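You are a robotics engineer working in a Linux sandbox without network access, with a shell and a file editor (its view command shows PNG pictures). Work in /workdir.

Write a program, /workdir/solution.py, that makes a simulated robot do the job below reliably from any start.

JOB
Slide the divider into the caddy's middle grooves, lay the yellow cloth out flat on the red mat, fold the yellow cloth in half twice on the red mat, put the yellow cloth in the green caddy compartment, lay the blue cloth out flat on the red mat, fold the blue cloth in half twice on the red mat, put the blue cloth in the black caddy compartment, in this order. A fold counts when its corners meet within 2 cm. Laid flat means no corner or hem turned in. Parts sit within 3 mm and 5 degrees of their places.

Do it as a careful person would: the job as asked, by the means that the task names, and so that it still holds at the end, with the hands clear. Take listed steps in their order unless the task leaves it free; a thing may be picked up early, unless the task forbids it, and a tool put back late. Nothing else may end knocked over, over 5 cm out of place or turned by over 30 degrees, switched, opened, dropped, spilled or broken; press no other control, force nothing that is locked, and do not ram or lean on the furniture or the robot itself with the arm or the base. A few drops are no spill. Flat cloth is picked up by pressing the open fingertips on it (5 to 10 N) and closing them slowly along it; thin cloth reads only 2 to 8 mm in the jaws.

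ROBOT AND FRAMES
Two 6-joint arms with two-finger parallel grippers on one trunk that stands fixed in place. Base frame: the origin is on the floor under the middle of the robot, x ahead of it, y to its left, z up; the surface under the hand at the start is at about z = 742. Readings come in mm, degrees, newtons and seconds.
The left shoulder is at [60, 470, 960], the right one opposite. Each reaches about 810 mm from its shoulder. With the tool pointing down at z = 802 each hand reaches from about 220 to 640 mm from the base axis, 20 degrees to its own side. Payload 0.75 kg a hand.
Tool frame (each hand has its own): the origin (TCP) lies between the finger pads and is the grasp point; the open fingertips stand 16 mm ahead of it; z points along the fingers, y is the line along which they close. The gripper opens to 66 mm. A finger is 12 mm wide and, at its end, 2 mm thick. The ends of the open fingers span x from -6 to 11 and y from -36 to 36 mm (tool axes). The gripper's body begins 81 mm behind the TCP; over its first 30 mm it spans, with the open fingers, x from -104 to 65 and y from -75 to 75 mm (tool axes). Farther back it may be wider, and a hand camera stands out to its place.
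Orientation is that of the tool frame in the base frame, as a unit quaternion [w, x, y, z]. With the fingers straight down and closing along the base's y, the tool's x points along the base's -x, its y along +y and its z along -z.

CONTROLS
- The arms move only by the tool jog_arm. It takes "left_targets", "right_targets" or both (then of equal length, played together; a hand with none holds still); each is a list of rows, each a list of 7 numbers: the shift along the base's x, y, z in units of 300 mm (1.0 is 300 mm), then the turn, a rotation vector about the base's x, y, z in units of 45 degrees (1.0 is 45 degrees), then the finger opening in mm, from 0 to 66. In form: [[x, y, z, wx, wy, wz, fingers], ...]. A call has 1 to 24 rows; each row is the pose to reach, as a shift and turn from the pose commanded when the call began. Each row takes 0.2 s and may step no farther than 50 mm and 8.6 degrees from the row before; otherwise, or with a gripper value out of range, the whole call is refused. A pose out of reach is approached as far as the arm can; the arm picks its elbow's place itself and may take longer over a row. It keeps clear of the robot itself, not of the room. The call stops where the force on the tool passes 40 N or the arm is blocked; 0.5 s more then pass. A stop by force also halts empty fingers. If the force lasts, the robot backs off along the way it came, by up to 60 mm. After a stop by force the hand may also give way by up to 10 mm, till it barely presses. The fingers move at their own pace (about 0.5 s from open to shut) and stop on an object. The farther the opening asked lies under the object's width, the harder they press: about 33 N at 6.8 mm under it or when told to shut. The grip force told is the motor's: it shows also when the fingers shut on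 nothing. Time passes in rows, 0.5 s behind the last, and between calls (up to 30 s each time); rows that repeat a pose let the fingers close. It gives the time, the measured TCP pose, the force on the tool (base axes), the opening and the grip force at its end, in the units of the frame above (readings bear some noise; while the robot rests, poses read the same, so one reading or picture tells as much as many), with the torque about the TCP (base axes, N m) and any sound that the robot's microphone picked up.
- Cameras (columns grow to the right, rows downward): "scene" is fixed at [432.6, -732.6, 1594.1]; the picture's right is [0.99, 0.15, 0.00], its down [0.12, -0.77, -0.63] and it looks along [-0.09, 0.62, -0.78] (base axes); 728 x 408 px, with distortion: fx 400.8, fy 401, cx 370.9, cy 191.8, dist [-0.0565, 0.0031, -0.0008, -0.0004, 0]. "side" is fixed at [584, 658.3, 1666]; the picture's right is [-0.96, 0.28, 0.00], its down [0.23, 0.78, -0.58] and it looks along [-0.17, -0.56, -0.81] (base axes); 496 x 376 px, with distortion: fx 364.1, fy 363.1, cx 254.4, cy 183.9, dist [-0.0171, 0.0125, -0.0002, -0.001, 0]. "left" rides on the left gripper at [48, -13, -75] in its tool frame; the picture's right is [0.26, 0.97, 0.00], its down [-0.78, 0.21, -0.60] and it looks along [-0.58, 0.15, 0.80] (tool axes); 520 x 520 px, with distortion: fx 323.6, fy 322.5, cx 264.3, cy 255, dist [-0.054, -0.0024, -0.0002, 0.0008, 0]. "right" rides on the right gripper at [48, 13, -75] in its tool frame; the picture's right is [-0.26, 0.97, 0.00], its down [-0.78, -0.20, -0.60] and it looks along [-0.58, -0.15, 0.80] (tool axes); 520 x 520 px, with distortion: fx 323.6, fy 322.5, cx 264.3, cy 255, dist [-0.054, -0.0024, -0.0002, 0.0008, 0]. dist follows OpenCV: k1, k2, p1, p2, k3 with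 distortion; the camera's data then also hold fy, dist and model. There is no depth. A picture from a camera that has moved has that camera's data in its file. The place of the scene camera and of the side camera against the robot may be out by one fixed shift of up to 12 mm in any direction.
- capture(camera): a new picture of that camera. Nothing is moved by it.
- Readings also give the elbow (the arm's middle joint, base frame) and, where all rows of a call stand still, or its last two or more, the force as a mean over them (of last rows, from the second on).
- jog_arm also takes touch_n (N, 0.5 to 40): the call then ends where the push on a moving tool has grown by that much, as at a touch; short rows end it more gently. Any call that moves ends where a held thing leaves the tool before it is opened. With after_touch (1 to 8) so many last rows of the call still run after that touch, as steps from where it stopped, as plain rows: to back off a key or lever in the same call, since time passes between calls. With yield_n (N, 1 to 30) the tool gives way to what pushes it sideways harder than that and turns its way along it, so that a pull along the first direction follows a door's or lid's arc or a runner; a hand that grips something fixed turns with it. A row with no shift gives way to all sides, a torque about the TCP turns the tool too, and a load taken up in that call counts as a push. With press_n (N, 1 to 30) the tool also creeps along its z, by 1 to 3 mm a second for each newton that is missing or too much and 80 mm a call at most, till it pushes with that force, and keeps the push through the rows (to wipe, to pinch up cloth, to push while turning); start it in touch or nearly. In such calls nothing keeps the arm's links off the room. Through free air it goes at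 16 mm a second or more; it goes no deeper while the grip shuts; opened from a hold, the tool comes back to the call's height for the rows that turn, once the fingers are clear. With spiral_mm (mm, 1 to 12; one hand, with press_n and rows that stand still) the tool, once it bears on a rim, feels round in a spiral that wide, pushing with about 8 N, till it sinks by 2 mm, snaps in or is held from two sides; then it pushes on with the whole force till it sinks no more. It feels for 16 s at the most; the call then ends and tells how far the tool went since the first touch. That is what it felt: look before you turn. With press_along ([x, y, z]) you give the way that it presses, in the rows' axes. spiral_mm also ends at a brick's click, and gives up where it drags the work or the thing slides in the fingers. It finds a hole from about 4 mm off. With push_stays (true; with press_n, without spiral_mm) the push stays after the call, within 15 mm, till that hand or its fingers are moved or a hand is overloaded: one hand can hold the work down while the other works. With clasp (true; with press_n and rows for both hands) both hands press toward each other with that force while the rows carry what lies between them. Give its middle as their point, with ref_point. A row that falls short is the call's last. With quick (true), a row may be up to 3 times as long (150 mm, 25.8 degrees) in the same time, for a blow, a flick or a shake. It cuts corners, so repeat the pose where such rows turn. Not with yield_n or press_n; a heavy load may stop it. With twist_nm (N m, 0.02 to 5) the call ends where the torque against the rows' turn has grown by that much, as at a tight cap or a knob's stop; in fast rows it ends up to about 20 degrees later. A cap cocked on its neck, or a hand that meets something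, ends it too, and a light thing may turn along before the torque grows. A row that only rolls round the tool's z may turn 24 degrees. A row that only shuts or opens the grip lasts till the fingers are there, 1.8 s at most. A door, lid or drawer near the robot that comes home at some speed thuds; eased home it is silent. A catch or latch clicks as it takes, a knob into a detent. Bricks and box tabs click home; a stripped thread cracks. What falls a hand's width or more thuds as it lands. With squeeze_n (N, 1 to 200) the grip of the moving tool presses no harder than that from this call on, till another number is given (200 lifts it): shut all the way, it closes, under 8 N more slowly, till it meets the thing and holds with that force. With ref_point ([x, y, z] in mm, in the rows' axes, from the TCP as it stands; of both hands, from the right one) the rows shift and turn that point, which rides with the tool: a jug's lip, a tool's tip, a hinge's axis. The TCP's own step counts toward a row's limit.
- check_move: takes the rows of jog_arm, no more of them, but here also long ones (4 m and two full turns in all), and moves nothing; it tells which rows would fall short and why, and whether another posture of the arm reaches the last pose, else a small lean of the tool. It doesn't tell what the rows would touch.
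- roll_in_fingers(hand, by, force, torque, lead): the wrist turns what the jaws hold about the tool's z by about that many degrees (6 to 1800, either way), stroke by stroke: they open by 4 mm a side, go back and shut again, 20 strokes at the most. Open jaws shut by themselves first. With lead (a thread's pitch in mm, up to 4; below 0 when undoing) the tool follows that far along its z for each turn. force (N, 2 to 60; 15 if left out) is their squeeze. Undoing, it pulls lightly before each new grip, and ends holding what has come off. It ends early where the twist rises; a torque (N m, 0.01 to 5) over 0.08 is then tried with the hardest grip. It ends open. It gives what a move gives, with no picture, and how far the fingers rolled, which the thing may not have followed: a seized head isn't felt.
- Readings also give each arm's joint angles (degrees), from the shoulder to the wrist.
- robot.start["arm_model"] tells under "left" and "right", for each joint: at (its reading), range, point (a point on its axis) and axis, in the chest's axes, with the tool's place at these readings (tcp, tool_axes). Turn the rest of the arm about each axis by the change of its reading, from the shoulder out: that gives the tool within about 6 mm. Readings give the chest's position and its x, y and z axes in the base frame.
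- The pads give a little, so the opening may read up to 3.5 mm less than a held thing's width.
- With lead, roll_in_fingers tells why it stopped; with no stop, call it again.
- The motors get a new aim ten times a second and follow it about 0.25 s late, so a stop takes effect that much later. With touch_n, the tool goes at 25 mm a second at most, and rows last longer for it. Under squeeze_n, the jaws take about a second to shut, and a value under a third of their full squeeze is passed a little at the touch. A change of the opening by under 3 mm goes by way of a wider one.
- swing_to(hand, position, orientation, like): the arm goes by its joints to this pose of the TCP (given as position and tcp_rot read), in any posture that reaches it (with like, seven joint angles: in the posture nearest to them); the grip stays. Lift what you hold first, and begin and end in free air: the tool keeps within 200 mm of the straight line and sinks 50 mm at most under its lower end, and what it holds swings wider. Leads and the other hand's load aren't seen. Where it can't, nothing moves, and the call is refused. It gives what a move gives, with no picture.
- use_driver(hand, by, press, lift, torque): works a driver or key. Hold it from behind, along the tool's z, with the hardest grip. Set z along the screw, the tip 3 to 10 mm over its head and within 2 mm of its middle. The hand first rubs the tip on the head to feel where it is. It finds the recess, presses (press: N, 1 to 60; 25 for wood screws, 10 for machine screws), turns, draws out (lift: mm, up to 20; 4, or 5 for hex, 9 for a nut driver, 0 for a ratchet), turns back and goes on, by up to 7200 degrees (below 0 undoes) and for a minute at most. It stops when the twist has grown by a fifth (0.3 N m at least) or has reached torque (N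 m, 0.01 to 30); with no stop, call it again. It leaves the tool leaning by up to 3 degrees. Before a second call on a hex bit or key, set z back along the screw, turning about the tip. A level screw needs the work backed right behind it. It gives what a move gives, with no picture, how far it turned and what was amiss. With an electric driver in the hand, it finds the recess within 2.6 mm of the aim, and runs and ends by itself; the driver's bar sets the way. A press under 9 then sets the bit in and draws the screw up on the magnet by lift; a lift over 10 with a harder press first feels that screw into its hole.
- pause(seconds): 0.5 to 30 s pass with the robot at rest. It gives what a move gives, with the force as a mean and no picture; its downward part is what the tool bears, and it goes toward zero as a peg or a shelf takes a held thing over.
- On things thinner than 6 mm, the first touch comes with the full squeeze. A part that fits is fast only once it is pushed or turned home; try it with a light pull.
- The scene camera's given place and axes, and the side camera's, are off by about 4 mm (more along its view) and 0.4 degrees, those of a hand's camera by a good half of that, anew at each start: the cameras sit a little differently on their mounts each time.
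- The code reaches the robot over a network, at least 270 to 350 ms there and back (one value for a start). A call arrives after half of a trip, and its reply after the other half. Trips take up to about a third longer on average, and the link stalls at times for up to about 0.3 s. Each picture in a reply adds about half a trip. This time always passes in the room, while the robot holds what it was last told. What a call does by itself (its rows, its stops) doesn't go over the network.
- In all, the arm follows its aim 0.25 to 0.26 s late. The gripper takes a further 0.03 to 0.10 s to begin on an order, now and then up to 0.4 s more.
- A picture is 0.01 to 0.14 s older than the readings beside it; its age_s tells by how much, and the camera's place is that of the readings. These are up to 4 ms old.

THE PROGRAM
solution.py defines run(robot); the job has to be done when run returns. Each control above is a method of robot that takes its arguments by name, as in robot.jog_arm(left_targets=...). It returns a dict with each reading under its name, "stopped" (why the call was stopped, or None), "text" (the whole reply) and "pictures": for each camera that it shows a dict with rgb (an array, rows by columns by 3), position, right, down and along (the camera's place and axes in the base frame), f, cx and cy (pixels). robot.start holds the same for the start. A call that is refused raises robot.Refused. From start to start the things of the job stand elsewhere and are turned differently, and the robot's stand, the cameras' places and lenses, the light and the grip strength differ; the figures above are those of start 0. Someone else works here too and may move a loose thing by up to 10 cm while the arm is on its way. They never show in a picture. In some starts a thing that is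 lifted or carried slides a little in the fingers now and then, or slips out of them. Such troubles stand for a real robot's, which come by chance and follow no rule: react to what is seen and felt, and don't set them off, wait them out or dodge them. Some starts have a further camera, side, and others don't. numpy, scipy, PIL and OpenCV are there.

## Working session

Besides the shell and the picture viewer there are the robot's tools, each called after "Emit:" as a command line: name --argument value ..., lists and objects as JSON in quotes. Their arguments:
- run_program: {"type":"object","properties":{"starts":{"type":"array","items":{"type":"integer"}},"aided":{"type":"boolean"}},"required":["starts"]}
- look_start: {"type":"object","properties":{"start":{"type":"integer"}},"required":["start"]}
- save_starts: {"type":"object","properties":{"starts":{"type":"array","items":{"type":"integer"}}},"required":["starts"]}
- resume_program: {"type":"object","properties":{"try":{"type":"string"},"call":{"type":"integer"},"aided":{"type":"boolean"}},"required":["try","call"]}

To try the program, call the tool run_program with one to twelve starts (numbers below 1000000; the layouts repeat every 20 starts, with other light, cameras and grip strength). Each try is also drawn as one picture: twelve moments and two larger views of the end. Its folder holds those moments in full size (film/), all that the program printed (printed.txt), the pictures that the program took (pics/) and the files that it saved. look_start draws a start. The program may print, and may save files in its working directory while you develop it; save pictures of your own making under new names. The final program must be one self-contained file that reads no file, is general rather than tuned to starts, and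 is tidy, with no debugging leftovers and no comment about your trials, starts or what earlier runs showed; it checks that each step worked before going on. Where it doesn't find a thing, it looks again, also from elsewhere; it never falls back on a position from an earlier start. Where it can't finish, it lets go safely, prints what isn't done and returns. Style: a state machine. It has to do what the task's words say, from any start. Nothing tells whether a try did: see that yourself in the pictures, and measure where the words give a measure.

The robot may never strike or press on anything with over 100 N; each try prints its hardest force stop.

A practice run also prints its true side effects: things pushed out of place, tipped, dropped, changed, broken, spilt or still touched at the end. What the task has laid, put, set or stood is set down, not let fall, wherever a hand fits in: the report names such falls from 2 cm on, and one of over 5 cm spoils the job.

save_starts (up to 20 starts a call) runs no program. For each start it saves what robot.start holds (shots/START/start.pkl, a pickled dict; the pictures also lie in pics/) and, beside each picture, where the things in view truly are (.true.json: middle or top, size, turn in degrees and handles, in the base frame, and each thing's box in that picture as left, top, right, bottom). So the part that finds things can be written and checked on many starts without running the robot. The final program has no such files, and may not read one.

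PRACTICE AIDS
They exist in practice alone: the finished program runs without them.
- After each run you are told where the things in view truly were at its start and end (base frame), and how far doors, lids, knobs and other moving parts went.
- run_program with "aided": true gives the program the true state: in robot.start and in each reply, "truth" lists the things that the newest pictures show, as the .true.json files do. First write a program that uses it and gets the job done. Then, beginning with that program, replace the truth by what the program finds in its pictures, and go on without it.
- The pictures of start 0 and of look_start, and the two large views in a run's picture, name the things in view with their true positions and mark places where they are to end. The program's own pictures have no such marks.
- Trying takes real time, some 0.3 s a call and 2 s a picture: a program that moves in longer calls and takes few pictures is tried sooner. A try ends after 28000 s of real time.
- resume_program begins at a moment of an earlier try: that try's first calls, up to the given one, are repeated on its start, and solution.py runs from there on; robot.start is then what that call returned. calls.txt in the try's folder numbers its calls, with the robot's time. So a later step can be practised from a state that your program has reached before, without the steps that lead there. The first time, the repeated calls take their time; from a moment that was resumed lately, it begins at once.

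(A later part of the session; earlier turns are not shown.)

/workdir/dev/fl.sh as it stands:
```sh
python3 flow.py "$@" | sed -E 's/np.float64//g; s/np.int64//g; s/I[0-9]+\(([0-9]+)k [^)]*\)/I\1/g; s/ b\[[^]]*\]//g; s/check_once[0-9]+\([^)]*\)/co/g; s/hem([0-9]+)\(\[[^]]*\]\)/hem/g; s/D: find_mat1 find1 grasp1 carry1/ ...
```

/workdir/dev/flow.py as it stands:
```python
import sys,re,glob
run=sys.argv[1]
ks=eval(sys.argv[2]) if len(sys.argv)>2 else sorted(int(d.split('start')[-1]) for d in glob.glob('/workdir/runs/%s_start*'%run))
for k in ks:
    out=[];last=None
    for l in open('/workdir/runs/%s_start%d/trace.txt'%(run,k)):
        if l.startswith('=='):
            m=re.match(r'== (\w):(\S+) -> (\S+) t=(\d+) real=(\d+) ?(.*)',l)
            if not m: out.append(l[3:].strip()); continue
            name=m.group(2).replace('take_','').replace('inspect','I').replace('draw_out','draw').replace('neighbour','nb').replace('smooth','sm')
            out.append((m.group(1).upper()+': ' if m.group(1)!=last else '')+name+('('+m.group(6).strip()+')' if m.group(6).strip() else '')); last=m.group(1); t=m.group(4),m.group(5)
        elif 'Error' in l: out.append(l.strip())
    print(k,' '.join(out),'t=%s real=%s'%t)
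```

```bash
cd /workdir && ls -la solution.py && wc -l solution.py && tail -60 solution.py
```

```text
-rw-r--r-- 1 agent agent 110353 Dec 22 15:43 solution.py
2203 solution.py
    for name in [n for n in cls.LIMITS if hasattr(cls, n)]:
        def make(name, f):
            def wrapped(self):
                STATE[0] = '%s:%s%d' % (getattr(self, 'colour', 'd')[0], name, self.visits[name])
                if time.time() - self.rig.robot.t0 > globals().get('REAL', 1e9) + (420 if STATE[0][0] == 'b' and re.search('hem|twice|crease|check|stow|packet|tidy', name) else 0) or self.rig.reading['clock'] > globals().get('CLOCK', 1e9) + (120 if re.search('hem|twice|check|stow|packet', name) else 80 if re.search('fold|comb|turn_out', name) or getattr(self, 'last', '') == 'corner' else 0):
                    say('== CLOCK'); self.visits[name] = 999; return name
                out = f(self); more = ''
                if name in ('inspect', 'check_once', 'check_twice', 'check_stowed') and self.chart is not None and self.chart.area > 3000:
                    q = Quad(self.chart)
                    more = '%dk %s m%.0f r%.0f' % (self.chart.area // 1000, q.sides.round().astype(int), q.missing.max(), q.ragged) + ('@%d' % q.missing.argmax() if self.chart.area > 83000 else '')
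                    if name != 'inspect':
                        fo = Folded(self.chart); more = '%.1fk %s b%s' % (self.chart.area / 1000, fo.sides.round().astype(int), np.round(fo.bulges).astype(int))
                    say('   corners', q.corners.round().tolist(), 'free %.2f' % q.free)
                say('==', STATE[0], '->', out, 't=%.0f real=%.0f' % (self.rig.reading['clock'], time.time() - self.rig.robot.t0), more, self.__dict__.pop('note', ''))
                return out
            return wrapped
        setattr(cls, name, make(name, getattr(cls, name)))
for _c in Machine.__subclasses__(): wrap_states(_c)
_cal = Rig.calibrate
def _logged_cal(rig, mat):
    _cal(rig, mat); say('calibrated', mat.origin, rig.arms['left'].errors, rig.arms['right'].errors, rig.fixed); checkpoint(rig, 'start', mat=mat.__dict__)
Rig.calibrate = _logged_cal
_run = globals().get('run')
def run(robot):
    robot = Logged(robot)
    try:
        (globals().get('experiment') or _run)(robot)
    except Exception:
        traceback.print_exc(file=open('trace.txt', 'a')); print(traceback.format_exc()[-600:])
    finally:
        for e in robot.log:
            if e[2].get('pictures'):
                e[2]['pictures'] = {c: dict(p, rgb=None, jpg=cv2.imencode('.jpg', np.ascontiguousarray(np.asarray(p['rgb'])[:, :, ::-1]), [cv2.IMWRITE_JPEG_QUALITY, 97, cv2.IMWRITE_JPEG_SAMPLING_FACTOR, cv2.IMWRITE_JPEG_SAMPLING_FACTOR_444])[1]) for c, p in e[2]['pictures'].items()}
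        pickle.dump(robot.log, open('log.pkl', 'wb'))
_gap = ClothJob.corner_gap
def corner_gap(self, tip, floor):
    t = Folded(self.chart).tips
    self.rig.robot.tag = ' corner %d %.0f ' % (tip, floor + 5) + ' '.join('%.1f' % v for v in t.ravel())
    out = _gap(self, tip, floor); self.rig.robot.tag = ''; self.note = (-self.stray[1]).round().tolist()
    return out
ClothJob.corner_gap = corner_gap
_best = ClothJob.best_corner
def best_corner(self, hand, cost, *a):
    c = _best(self, hand, cost, *a)
    if 'tail' in STATE[0]: self.note = c and (round(c.doubt, 1), round(cost(c), 1), round(length(self.tail()[1])))
    return c
ClothJob.best_corner = best_corner
_tend = ClothJob.tend_corner
def tend_corner(self):
    self.note = self.worst_corner(), Quad(self.chart).missing.round().tolist()
    return _tend(self)
ClothJob.tend_corner = tend_corner
_pinch = pinch
def pinch(rig, poses, shifts=None, press=7):
    out = _pinch(rig, poses, shifts, press)
    say('PINCH', STATE[0], out, [(h, rig.opening(h), rig.squeeze(h), (rig.pose(h).tip - poses[h].tip).round(1).tolist()) for h in poses])
    return out
def experiment(robot):
    global REAL; REAL = 3350
    _run(robot)
```

Emit:
run_program --starts '[258,259,260,261,262,263,264,265,266,267,268,269]'

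```text
start 258: the program ran to its end; ended at 1068 s after 476 calls; force stops 0; side effects: none; picture: runs/033_start258/film.png
truly, at the start (base frame, mm): divider middle [372.0, -246.0, 770.0], turned -3.0 degrees; yellow cloth middle [319.0, 320.0, 761.0]; red mat top [400.0, 0.0, 742.0], turned -90.0 degrees; green caddy compartment top [297.0, -405.0, 747.0], turned -90.0 degrees; blue cloth middle [538.0, 335.0, 757.0]; black caddy compartment top [513.0, -405.0, 747.0], turned -90.0 degrees; slotted rest middle [372.0, -246.0, 749.0], turned -3.0 degrees; wooden caddy middle [405.0, -405.0, 761.0], turned -90.0 degrees
truly, at the end (base frame, mm): divider middle [407.0, -410.0, 771.0], turned 90.0 degrees; yellow cloth middle [293.0, -402.0, 751.0]; red mat top [400.0, 0.0, 742.0], turned -90.0 degrees; green caddy compartment top [298.0, -409.0, 747.0], turned -90.0 degrees; blue cloth middle [537.0, 338.0, 756.0]; black caddy compartment top [514.0, -409.0, 747.0], turned -90.0 degrees; wooden caddy middle [406.0, -409.0, 761.0], turned -90.0 degrees; slotted rest middle [372.0, -246.0, 749.0], turned -3.0 degrees; battery tea light middle [270.0, -660.0, 758.0], turned -90.0 degrees; toadstool roof middle [440.0, -715.0, 768.0], turned -90.0 degrees
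Not done: laying out, folding and stowing the blue cloth

start 259: the program ran to its end; ended at 1088 s after 468 calls; force stops 0; side effects: none; picture: runs/033_start259/film.png
truly, at the start (base frame, mm): divider middle [347.0, -206.0, 770.0], turned 0.0 degrees; yellow cloth middle [369.0, 370.0, 761.0]; red mat top [450.0, 50.0, 742.0], turned -90.0 degrees; green caddy compartment top [347.0, -355.0, 747.0], turned -90.0 degrees; blue cloth middle [588.0, 385.0, 757.0]; black caddy compartment top [563.0, -355.0, 747.0], turned -90.0 degrees; slotted rest middle [347.0, -206.0, 749.0], turned 0.0 degrees
truly, at the end (base frame, mm): divider middle [456.0, -362.0, 771.0], turned 90.0 degrees; yellow cloth middle [555.0, -81.0, 755.0]; red mat top [450.0, 50.0, 742.0], turned -90.0 degrees; green caddy compartment top [348.0, -361.0, 747.0], turned -90.0 degrees; blue cloth middle [588.0, 385.0, 757.0]; black caddy compartment top [564.0, -362.0, 747.0], turned -90.0 degrees; wooden caddy middle [456.0, -361.0, 761.0], turned -90.0 degrees; slotted rest middle [346.0, -209.0, 749.0], turned 0.0 degrees; battery tea light middle [320.0, -610.0, 758.0], turned -90.0 degrees; toadstool roof middle [490.0, -665.0, 768.0], turned -90.0 degrees; house wall middle [320.0, -705.0, 771.0], turned -90.0 degrees
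Not done: laying out, folding and stowing the yellow cloth; laying out, folding and stowing the blue cloth

start 260: the program ran to its end; ended at 1028 s after 441 calls; force stops 0; side effects: none; picture: runs/033_start260/film.png
truly, at the start (base frame, mm): divider middle [337.0, -197.0, 770.0], turned 7.0 degrees; yellow cloth middle [369.0, 370.0, 761.0]; red mat top [450.0, 50.0, 742.0], turned -90.0 degrees; green caddy compartment top [347.0, -355.0, 747.0], turned -90.0 degrees; blue cloth middle [588.0, 385.0, 757.0]; black caddy compartment top [563.0, -355.0, 747.0], turned -90.0 degrees; slotted rest middle [337.0, -197.0, 749.0], turned 7.0 degrees; wooden caddy middle [455.0, -355.0, 761.0], turned -90.0 degrees
truly, at the end (base frame, mm): divider middle [456.0, -360.0, 771.0], turned 90.0 degrees; yellow cloth middle [349.0, -363.0, 751.0]; red mat top [450.0, 50.0, 742.0], turned -90.0 degrees; green caddy compartment top [348.0, -360.0, 747.0], turned -90.0 degrees; blue cloth middle [564.0, -355.0, 750.0]; black caddy compartment top [564.0, -361.0, 747.0], turned -90.0 degrees; wooden caddy middle [456.0, -361.0, 761.0], turned -90.0 degrees; slotted rest middle [337.0, -200.0, 749.0], turned 7.0 degrees; battery tea light middle [320.0, -610.0, 758.0], turned -90.0 degrees; house wall middle [320.0, -705.0, 771.0], turned -90.0 degrees; toadstool roof middle [490.0, -665.0, 768.0], turned -90.0 degrees
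The job is done.

start 261: the program ran to its end; ended at 1052 s after 459 calls; force stops 0; side effects: none; picture: runs/033_start261/film.png
truly, at the start (base frame, mm): divider middle [334.0, -242.0, 770.0], turned 2.0 degrees; yellow cloth middle [319.0, 320.0, 761.0]; red mat top [400.0, 0.0, 742.0], turned -90.0 degrees; green caddy compartment top [297.0, -405.0, 747.0], turned -90.0 degrees; blue cloth middle [538.0, 335.0, 757.0]; black caddy compartment top [513.0, -405.0, 747.0], turned -90.0 degrees; slotted rest middle [334.0, -242.0, 749.0], turned 2.0 degrees; wooden caddy middle [405.0, -405.0, 761.0], turned -90.0 degrees
truly, at the end (base frame, mm): divider middle [405.0, -410.0, 771.0], turned 90.0 degrees; yellow cloth middle [538.0, -73.0, 755.0]; red mat top [400.0, 0.0, 742.0], turned -90.0 degrees; green caddy compartment top [297.0, -409.0, 747.0], turned -90.0 degrees; blue cloth middle [538.0, 335.0, 757.0]; black caddy compartment top [513.0, -410.0, 747.0], turned -90.0 degrees; wooden caddy middle [405.0, -409.0, 761.0], turned -90.0 degrees; slotted rest middle [334.0, -244.0, 749.0], turned 2.0 degrees; battery tea light middle [270.0, -660.0, 758.0], turned -90.0 degrees
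Not done: laying out, folding and stowing the yellow cloth; laying out, folding and stowing the blue cloth

start 262: the program ran to its end; ended at 977 s after 413 calls; force stops 0; side effects: none; picture: runs/033_start262/film.png
truly, at the start (base frame, mm): divider middle [328.0, -244.0, 770.0], turned 5.0 degrees; yellow cloth middle [319.0, 320.0, 761.0]; red mat top [400.0, 0.0, 742.0], turned -90.0 degrees; green caddy compartment top [297.0, -405.0, 747.0], turned -90.0 degrees; blue cloth middle [538.0, 335.0, 757.0]; black caddy compartment top [513.0, -405.0, 747.0], turned -90.0 degrees; slotted rest middle [328.0, -244.0, 749.0], turned 5.0 degrees; wooden caddy middle [405.0, -405.0, 761.0], turned -90.0 degrees
truly, at the end (base frame, mm): divider middle [405.0, -412.0, 771.0], turned 90.0 degrees; yellow cloth middle [564.0, -63.0, 758.0]; red mat top [400.0, 0.0, 742.0], turned -90.0 degrees; green caddy compartment top [296.0, -412.0, 747.0], turned -90.0 degrees; blue cloth middle [538.0, 335.0, 757.0]; black caddy compartment top [512.0, -412.0, 747.0], turned -90.0 degrees; wooden caddy middle [404.0, -412.0, 761.0], turned -90.0 degrees; slotted rest middle [328.0, -243.0, 749.0], turned 5.0 degrees; battery tea light middle [270.0, -660.0, 758.0], turned -90.0 degrees
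Not done: laying out, folding and stowing the yellow cloth; laying out, folding and stowing the blue cloth

start 263: the program ran to its end; ended at 935 s after 425 calls; force stops 0; side effects: none; picture: runs/033_start263/film.png
truly, at the start (base frame, mm): divider middle [308.0, -247.0, 770.0], turned -6.0 degrees; yellow cloth middle [319.0, 320.0, 761.0]; red mat top [400.0, 0.0, 742.0], turned -90.0 degrees; green caddy compartment top [297.0, -405.0, 747.0], turned -90.0 degrees; blue cloth middle [538.0, 335.0, 757.0]; black caddy compartment top [513.0, -405.0, 747.0], turned -90.0 degrees; slotted rest middle [308.0, -247.0, 749.0], turned -6.0 degrees; wooden caddy middle [405.0, -405.0, 761.0], turned -90.0 degrees
truly, at the end (base frame, mm): divider middle [408.0, -412.0, 771.0], turned 90.0 degrees; yellow cloth middle [298.0, -405.0, 752.0]; red mat top [400.0, 0.0, 742.0], turned -90.0 degrees; green caddy compartment top [300.0, -411.0, 747.0], turned -90.0 degrees; blue cloth middle [512.0, -408.0, 750.0]; black caddy compartment top [516.0, -411.0, 747.0], turned -90.0 degrees; wooden caddy middle [408.0, -411.0, 761.0], turned -90.0 degrees; slotted rest middle [306.0, -249.0, 749.0], turned -5.0 degrees; battery tea light middle [270.0, -660.0, 758.0], turned -90.0 degrees; toadstool roof middle [440.0, -715.0, 768.0], turned -90.0 degrees; house wall middle [270.0, -755.0, 771.0], turned -90.0 degrees
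The job is done.

start 264: the program ran to its end; ended at 1204 s after 547 calls; force stops 0; side effects: none; picture: runs/033_start264/film.png
truly, at the start (base frame, mm): divider middle [459.0, -195.0, 770.0], turned 5.0 degrees; yellow cloth middle [369.0, 370.0, 761.0]; red mat top [450.0, 50.0, 742.0], turned -90.0 degrees; green caddy compartment top [347.0, -355.0, 747.0], turned -90.0 degrees; blue cloth middle [588.0, 385.0, 757.0]; black caddy compartment top [563.0, -355.0, 747.0], turned -90.0 degrees; slotted rest middle [459.0, -195.0, 749.0], turned 5.0 degrees; wooden caddy middle [455.0, -355.0, 761.0], turned -90.0 degrees
truly, at the end (base frame, mm): divider middle [454.0, -365.0, 771.0], turned 89.0 degrees; yellow cloth middle [344.0, -358.0, 752.0]; red mat top [450.0, 50.0, 742.0], turned -90.0 degrees; green caddy compartment top [346.0, -363.0, 747.0], turned -91.0 degrees; blue cloth middle [571.0, -42.0, 753.0]; black caddy compartment top [562.0, -366.0, 747.0], turned -91.0 degrees; wooden caddy middle [454.0, -365.0, 761.0], turned -91.0 degrees; battery tea light middle [320.0, -610.0, 758.0], turned -90.0 degrees; slotted rest middle [459.0, -196.0, 749.0], turned 5.0 degrees; house wall middle [320.0, -705.0, 771.0], turned -90.0 degrees; toadstool roof middle [490.0, -665.0, 768.0], turned -90.0 degrees
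Not done: laying out, folding and stowing the blue cloth

start 265: the program ran to its end; ended at 1022 s after 466 calls; force stops 0; side effects: none; picture: runs/033_start265/film.png
truly, at the start (base frame, mm): divider middle [311.0, -255.0, 770.0], turned 1.0 degrees; yellow cloth middle [319.0, 320.0, 761.0]; red mat top [400.0, 0.0, 742.0], turned -90.0 degrees; green caddy compartment top [297.0, -405.0, 747.0], turned -90.0 degrees; blue cloth middle [538.0, 335.0, 757.0]; black caddy compartment top [513.0, -405.0, 747.0], turned -90.0 degrees; slotted rest middle [311.0, -255.0, 749.0], turned 1.0 degrees
truly, at the end (base frame, mm): divider middle [404.0, -409.0, 771.0], turned 90.0 degrees; yellow cloth middle [443.0, -1.0, 748.0]; red mat top [400.0, 0.0, 742.0], turned -90.0 degrees; green caddy compartment top [296.0, -409.0, 747.0], turned -90.0 degrees; blue cloth middle [538.0, 335.0, 757.0]; black caddy compartment top [512.0, -410.0, 747.0], turned -90.0 degrees; wooden caddy middle [404.0, -409.0, 761.0], turned -90.0 degrees; slotted rest middle [311.0, -254.0, 749.0], turned 1.0 degrees; battery tea light middle [270.0, -660.0, 758.0], turned -90.0 degrees; toadstool roof middle [440.0, -715.0, 768.0], turned -90.0 degrees
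Not done: laying out, folding and stowing the yellow cloth; laying out, folding and stowing the blue cloth

start 266: the program ran to its end; ended at 929 s after 435 calls; force stops 0; side effects: none; picture: runs/033_start266/film.png
truly, at the start (base frame, mm): divider middle [385.0, -253.0, 770.0], turned 9.0 degrees; yellow cloth middle [319.0, 320.0, 761.0]; red mat top [400.0, 0.0, 742.0], turned -90.0 degrees; green caddy compartment top [297.0, -405.0, 747.0], turned -90.0 degrees; blue cloth middle [538.0, 335.0, 757.0]; black caddy compartment top [513.0, -405.0, 747.0], turned -90.0 degrees; slotted rest middle [385.0, -253.0, 749.0], turned 9.0 degrees; wooden caddy middle [405.0, -405.0, 761.0], turned -90.0 degrees
truly, at the end (base frame, mm): divider middle [405.0, -406.0, 771.0], turned 90.0 degrees; yellow cloth middle [298.0, -399.0, 751.0]; red mat top [400.0, 0.0, 742.0], turned -90.0 degrees; green caddy compartment top [297.0, -405.0, 747.0], turned -90.0 degrees; blue cloth middle [506.0, -395.0, 750.0]; black caddy compartment top [513.0, -405.0, 747.0], turned -90.0 degrees; wooden caddy middle [405.0, -405.0, 761.0], turned -90.0 degrees; slotted rest middle [385.0, -251.0, 749.0], turned 9.0 degrees; battery tea light middle [270.0, -660.0, 758.0], turned -90.0 degrees; toadstool roof middle [440.0, -715.0, 768.0], turned -90.0 degrees
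The job is done.

start 267: the program ran to its end; ended at 1211 s after 569 calls; force stops 0; side effects: none; picture: runs/033_start267/film.png
truly, at the start (base frame, mm): divider middle [372.0, -253.0, 770.0], turned -2.0 degrees; yellow cloth middle [319.0, 320.0, 761.0]; red mat top [400.0, 0.0, 742.0], turned -90.0 degrees; green caddy compartment top [297.0, -405.0, 747.0], turned -90.0 degrees; blue cloth middle [538.0, 335.0, 757.0]; black caddy compartment top [513.0, -405.0, 747.0], turned -90.0 degrees; slotted rest middle [372.0, -253.0, 749.0], turned -2.0 degrees; wooden caddy middle [405.0, -405.0, 761.0], turned -90.0 degrees
truly, at the end (base frame, mm): divider middle [400.0, -398.0, 771.0], turned 88.0 degrees; yellow cloth middle [282.0, -361.0, 751.0]; red mat top [400.0, 0.0, 742.0], turned -90.0 degrees; green caddy compartment top [291.0, -394.0, 747.0], turned -92.0 degrees; blue cloth middle [443.0, 24.0, 743.0]; black caddy compartment top [507.0, -402.0, 747.0], turned -92.0 degrees; wooden caddy middle [399.0, -398.0, 761.0], turned -92.0 degrees; slotted rest middle [371.0, -254.0, 749.0], turned -1.0 degrees; battery tea light middle [270.0, -660.0, 758.0], turned -90.0 degrees; toadstool roof middle [440.0, -715.0, 768.0], turned -90.0 degrees
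Not done: laying out, folding and stowing the blue cloth

start 268: the program ran to its end; ended at 236 s after 152 calls; force stops 0; side effects: none; picture: runs/033_start268/film.png
truly, at the start (base frame, mm): divider middle [326.0, -246.0, 770.0], turned -8.0 degrees; yellow cloth middle [319.0, 320.0, 761.0]; red mat top [400.0, 0.0, 742.0], turned -90.0 degrees; green caddy compartment top [297.0, -405.0, 747.0], turned -90.0 degrees; blue cloth middle [538.0, 335.0, 757.0]; black caddy compartment top [513.0, -405.0, 747.0], turned -90.0 degrees; slotted rest middle [326.0, -246.0, 749.0], turned -8.0 degrees; wooden caddy middle [405.0, -405.0, 761.0], turned -90.0 degrees
truly, at the end (base frame, mm): divider middle [340.0, -275.0, 755.0], turned 0.0 degrees; yellow cloth middle [319.0, 320.0, 761.0]; red mat top [400.0, 0.0, 742.0], turned -90.0 degrees; green caddy compartment top [297.0, -405.0, 747.0], turned -90.0 degrees; blue cloth middle [538.0, 335.0, 757.0]; black caddy compartment top [513.0, -405.0, 747.0], turned -90.0 degrees; wooden caddy middle [405.0, -405.0, 761.0], turned -90.0 degrees; slotted rest middle [325.0, -246.0, 749.0], turned -7.0 degrees; battery tea light middle [270.0, -660.0, 758.0], turned -90.0 degrees; toadstool roof middle [440.0, -715.0, 768.0], turned -90.0 degrees
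Not done: sliding the divider into the caddy's middle grooves; laying out, folding and stowing the yellow cloth; laying out, folding and stowing the blue cloth

start 269: the program ran to its end; ended at 917 s after 422 calls; force stops 0; side effects: none; picture: runs/033_start269/film.png
truly, at the start (base frame, mm): divider middle [356.0, -261.0, 770.0], turned 1.0 degrees; yellow cloth middle [319.0, 320.0, 761.0]; red mat top [400.0, 0.0, 742.0], turned -90.0 degrees; green caddy compartment top [297.0, -405.0, 747.0], turned -90.0 degrees; blue cloth middle [538.0, 335.0, 757.0]; black caddy compartment top [513.0, -405.0, 747.0], turned -90.0 degrees; slotted rest middle [356.0, -261.0, 749.0], turned 1.0 degrees
truly, at the end (base frame, mm): divider middle [404.0, -415.0, 771.0], turned 90.0 degrees; yellow cloth middle [289.0, -412.0, 753.0]; red mat top [400.0, 0.0, 742.0], turned -90.0 degrees; green caddy compartment top [296.0, -414.0, 747.0], turned -90.0 degrees; blue cloth middle [488.0, -400.0, 750.0]; black caddy compartment top [512.0, -415.0, 747.0], turned -90.0 degrees; wooden caddy middle [404.0, -414.0, 761.0], turned -90.0 degrees; slotted rest middle [355.0, -264.0, 749.0], turned 1.0 degrees; battery tea light middle [270.0, -660.0, 758.0], turned -90.0 degrees; toadstool roof middle [440.0, -715.0, 768.0], turned -90.0 degrees
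The job is done.
```

```bash
cd /workdir/dev && sh fl.sh 033
```

```text
258  insert1 check1 check1 Y: I25 any draw t289 draw t215 draw t332 nb I36 any draw t271 draw t329 nb I55 any draw t313 nb I72 sm I78 unroll I88 comb@2 I88 fold_once co bare_hem hem1 crease1 fold_twice1 ct(22.3k [157 141 126 136] [1, 28]) peel1 draw t308 nb I81 sm I77 unroll I87 fold_once co bare_hem hem2 crease2 fold_twice2 ct(23.0k [151 150 130 146] [0, 9]) packet stow1 check_stowed1(23.2k [148 142 143 144] [-3, 0]) check_stowed1 B: I28 any CLOCK draw t=1057 real=3390
259  insert1 check1 check1 Y: I25 any draw t291 nb I77 sm I80 unroll I88 comb@3 I87 comb@3 I88 turn_out@3 I88 comb@3 I88 turn_out@3 I88 comb@3 I88 turn_out@3 I88 comb@3 I88 fold_once co bare_hem hem1 crease1 fold_twice1 I23 any draw tail2(None) draw tail3(None) I15 any draw t197 draw t257 draw t193 I19 any draw t153 draw t190 I23 any draw tail9(None) draw tail10(None) I19 any draw t159 draw tail12(None) I21 any draw CLOCK tail13 t=1078 real=3391
260  insert1 check1 check1 Y: I25 any draw t268 draw t351 nb I39 any draw t274 draw t320 nb I71 sm I77 unroll I84 pull I86 fold_once co bare_hem hem1 crease1 fold_twice1 ct(23.2k [143 147 140 150] [3, 8]) packet stow1 check_stowed1(23.1k [149 143 145 146] [-4, -0]) check_stowed1 B: I27 any draw t333 nb I73 sm I75 unroll I87 comb@2 I87 fold_once co bare_hem hem1 crease1 fold_twice1 ct(22.3k [139 148 134 154] [0, 0]) packet stow1 check_stowed1(22.2k [143 146 144 151] [0, 0]) check_stowed1 t=1022 real=3193
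261  insert1 reseat1 carry2 insert2 check1 check1 Y: I24 any draw t262 draw t246 draw t323 nb I31 any draw t320 nb I74 sm I72 unroll I85 pull I87 fold_once co bare_hem hem1 crease1 fold_twice1 ct(24.2k [142 146 134 151] [-0, 1]) packet ct(24.1k [143 147 129 158] [-0, 1]) packet ct(22.6k [145 143 121 153] [-0, 2]) packet peel1 draw tail5(None) draw tail6(None) I18 any draw tail7(None) draw tail8(None) I17 any draw t164 draw t228 CLOCK draw t=1043 real=3364
262  insert1 check1 check1 Y: I25 any draw t305 nb I73 sm I77 unroll I87 pull I89 fold_once co bare_hem hem1 co I41 any draw t290 draw t351 nb I33 any draw t347 nb I55 sm I56 sm I45 any I45 any draw t200 draw t253 draw t209 I23 any draw tail8(None) draw t207 CLOCK I13 t=969 real=3369
263  insert1 check1 check1 Y: I24 any draw t318 nb I40 any draw t346 nb I69 sm I78 unroll I87 comb@0 I87 fold_once co bare_hem hem1 crease1 fold_twice1 ct(23.0k [151 151 139 148] [-0, 3]) packet stow1 check_stowed1(23.0k [149 143 150 145] [-3, -0]) check_stowed1 B: I27 any draw t340 nb I74 sm I75 unroll I87 pull I87 comb@2 I87 fold_once co bare_hem hem1 crease1 fold_twice1 ct(22.2k [148 147 138 149] [0, 0]) packet stow1 check_stowed1(22.1k [142 148 144 150] [-0, -7]) check_stowed1 t=929 real=2853
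264  insert1 check1 check1 Y: I24 any draw t339 nb I73 sm I74 unroll I87 comb@3 I87 comb@3 I88 turn_out@3 I88 comb@3 I88 turn_out@3 I88 comb@3 I88 turn_out@3 I88 comb@3 I88 comb@1 I88 comb@0 I88 fold_once co bare_hem hem1 crease1 fold_twice1 ct(23.4k [154 144 138 148] [1, 11]) packet stow1 check_stowed1(22.7k [147 150 142 130] [1, -10]) check_stowed1 B: I28 any draw t331 nb I72 sm I78 unroll I87 pull I87 comb@2 I87 pull I86 unroll I87 pull I87 sm I79 unroll I88 fold_once co bare_hem hem1 crease1 fold_twice1 ct(23.5k [161 139 136 137]) peel1 draw tail2(None) draw CLOCK tail3 t=1191 real=3396
265  insert1 check1 check1 Y: I25 any draw t322 nb I39 any draw t332 nb I70 sm I79 unroll I87 fold_once I28 any draw t218 draw t224 I28 any draw t276 draw t289 draw t259 draw t264 draw t277 nb I45 any draw t367 nb I79 sm I74 unroll I84 pull I87 comb@2 I87 fold_once co bare_hem hem1 CLOCK crease1 t=1012 real=3351
266  insert1 check1 check1 Y: I25 any draw t294 nb I73 sm I76 unroll I88 pull I88 comb@1 I88 comb@1 I88 turn_out@1 I89 fold_once co bare_hem hem1 crease1 fold_twice1 ct(23.5k [152 140 141 149] [0, 4]) packet stow1 check_stowed1(22.9k [148 143 145 145] [-7, 0]) check_stowed1 B: I27 any draw t332 nb I74 sm I79 unroll I88 comb@0 I88 comb@0 I88 turn_out@0 I88 comb@2 I88 fold_once co bare_hem hem1 crease1 fold_twice1 ct(22.4k [144 146 137 151] [0, 0]) packet stow1 check_stowed1(22.2k [141 147 144 150] [-0, -0]) check_stowed1 t=923 real=2637
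267  insert1 check1 check1 Y: I25 any draw t330 nb I76 sm I77 unroll I87 pull I88 fold_once co bare_hem hem1 crease1 fold_twice1 ct(23.4k [146 144 135 150] [0, 3]) packet stow1 check_stowed1(23.9k [140 149 144 153] [2, -27]) tidy check_stowed2(23.9k [143 130 151 162] [-5, -20]) tidy check_stowed3(22.9k [144 132 130 159] [-0, 0]) check_stowed3 B: I28 any draw t337 nb I76 sm I78 unroll I87 comb@2 I87 fold_once co bare_hem hem1 co peel1 draw t307 nb I72 sm I73 unroll I87 pull I86 comb@3 I87 comb@1 I87 comb@3 I87 turn_out@3 I87 comb@3 I87 turn_out@3 I87 comb@3 I87 turn_out@3 I87 comb@3 I87 comb@1 I87 turn_out@1 I87 CLOCK fold_once t=1202 real=3351
268  find2 find3 find4 find5 find6 find7 find8 find9 find10 find11 find12 find12 t=230 real=373
269  insert1 check1 check1 Y: I25 any draw t280 draw t323 nb I67 sm I80 unroll I85 pull I87 comb@0 I87 comb@3 I87 fold_once co bare_hem hem1 crease1 fold_twice1 ct(23.1k [142 148 138 151] [0, 0]) packet stow1 check_stowed1(23.2k [150 147 148 139] [0, -1]) check_stowed1 B: I28 any draw t331 nb I74 sm I74 unroll I87 pull I88 comb@2 I88 fold_once co bare_hem hem1 crease1 fold_twice1 ct(22.5k [143 144 140 150] [0, 5]) packet stow1 check_stowed1(22.6k [135 148 144 158] [21, 1]) tidy check_stowed2(22.3k [135 145 145 154] [12, 1]) check_stowed2 t=911 real=2874
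```

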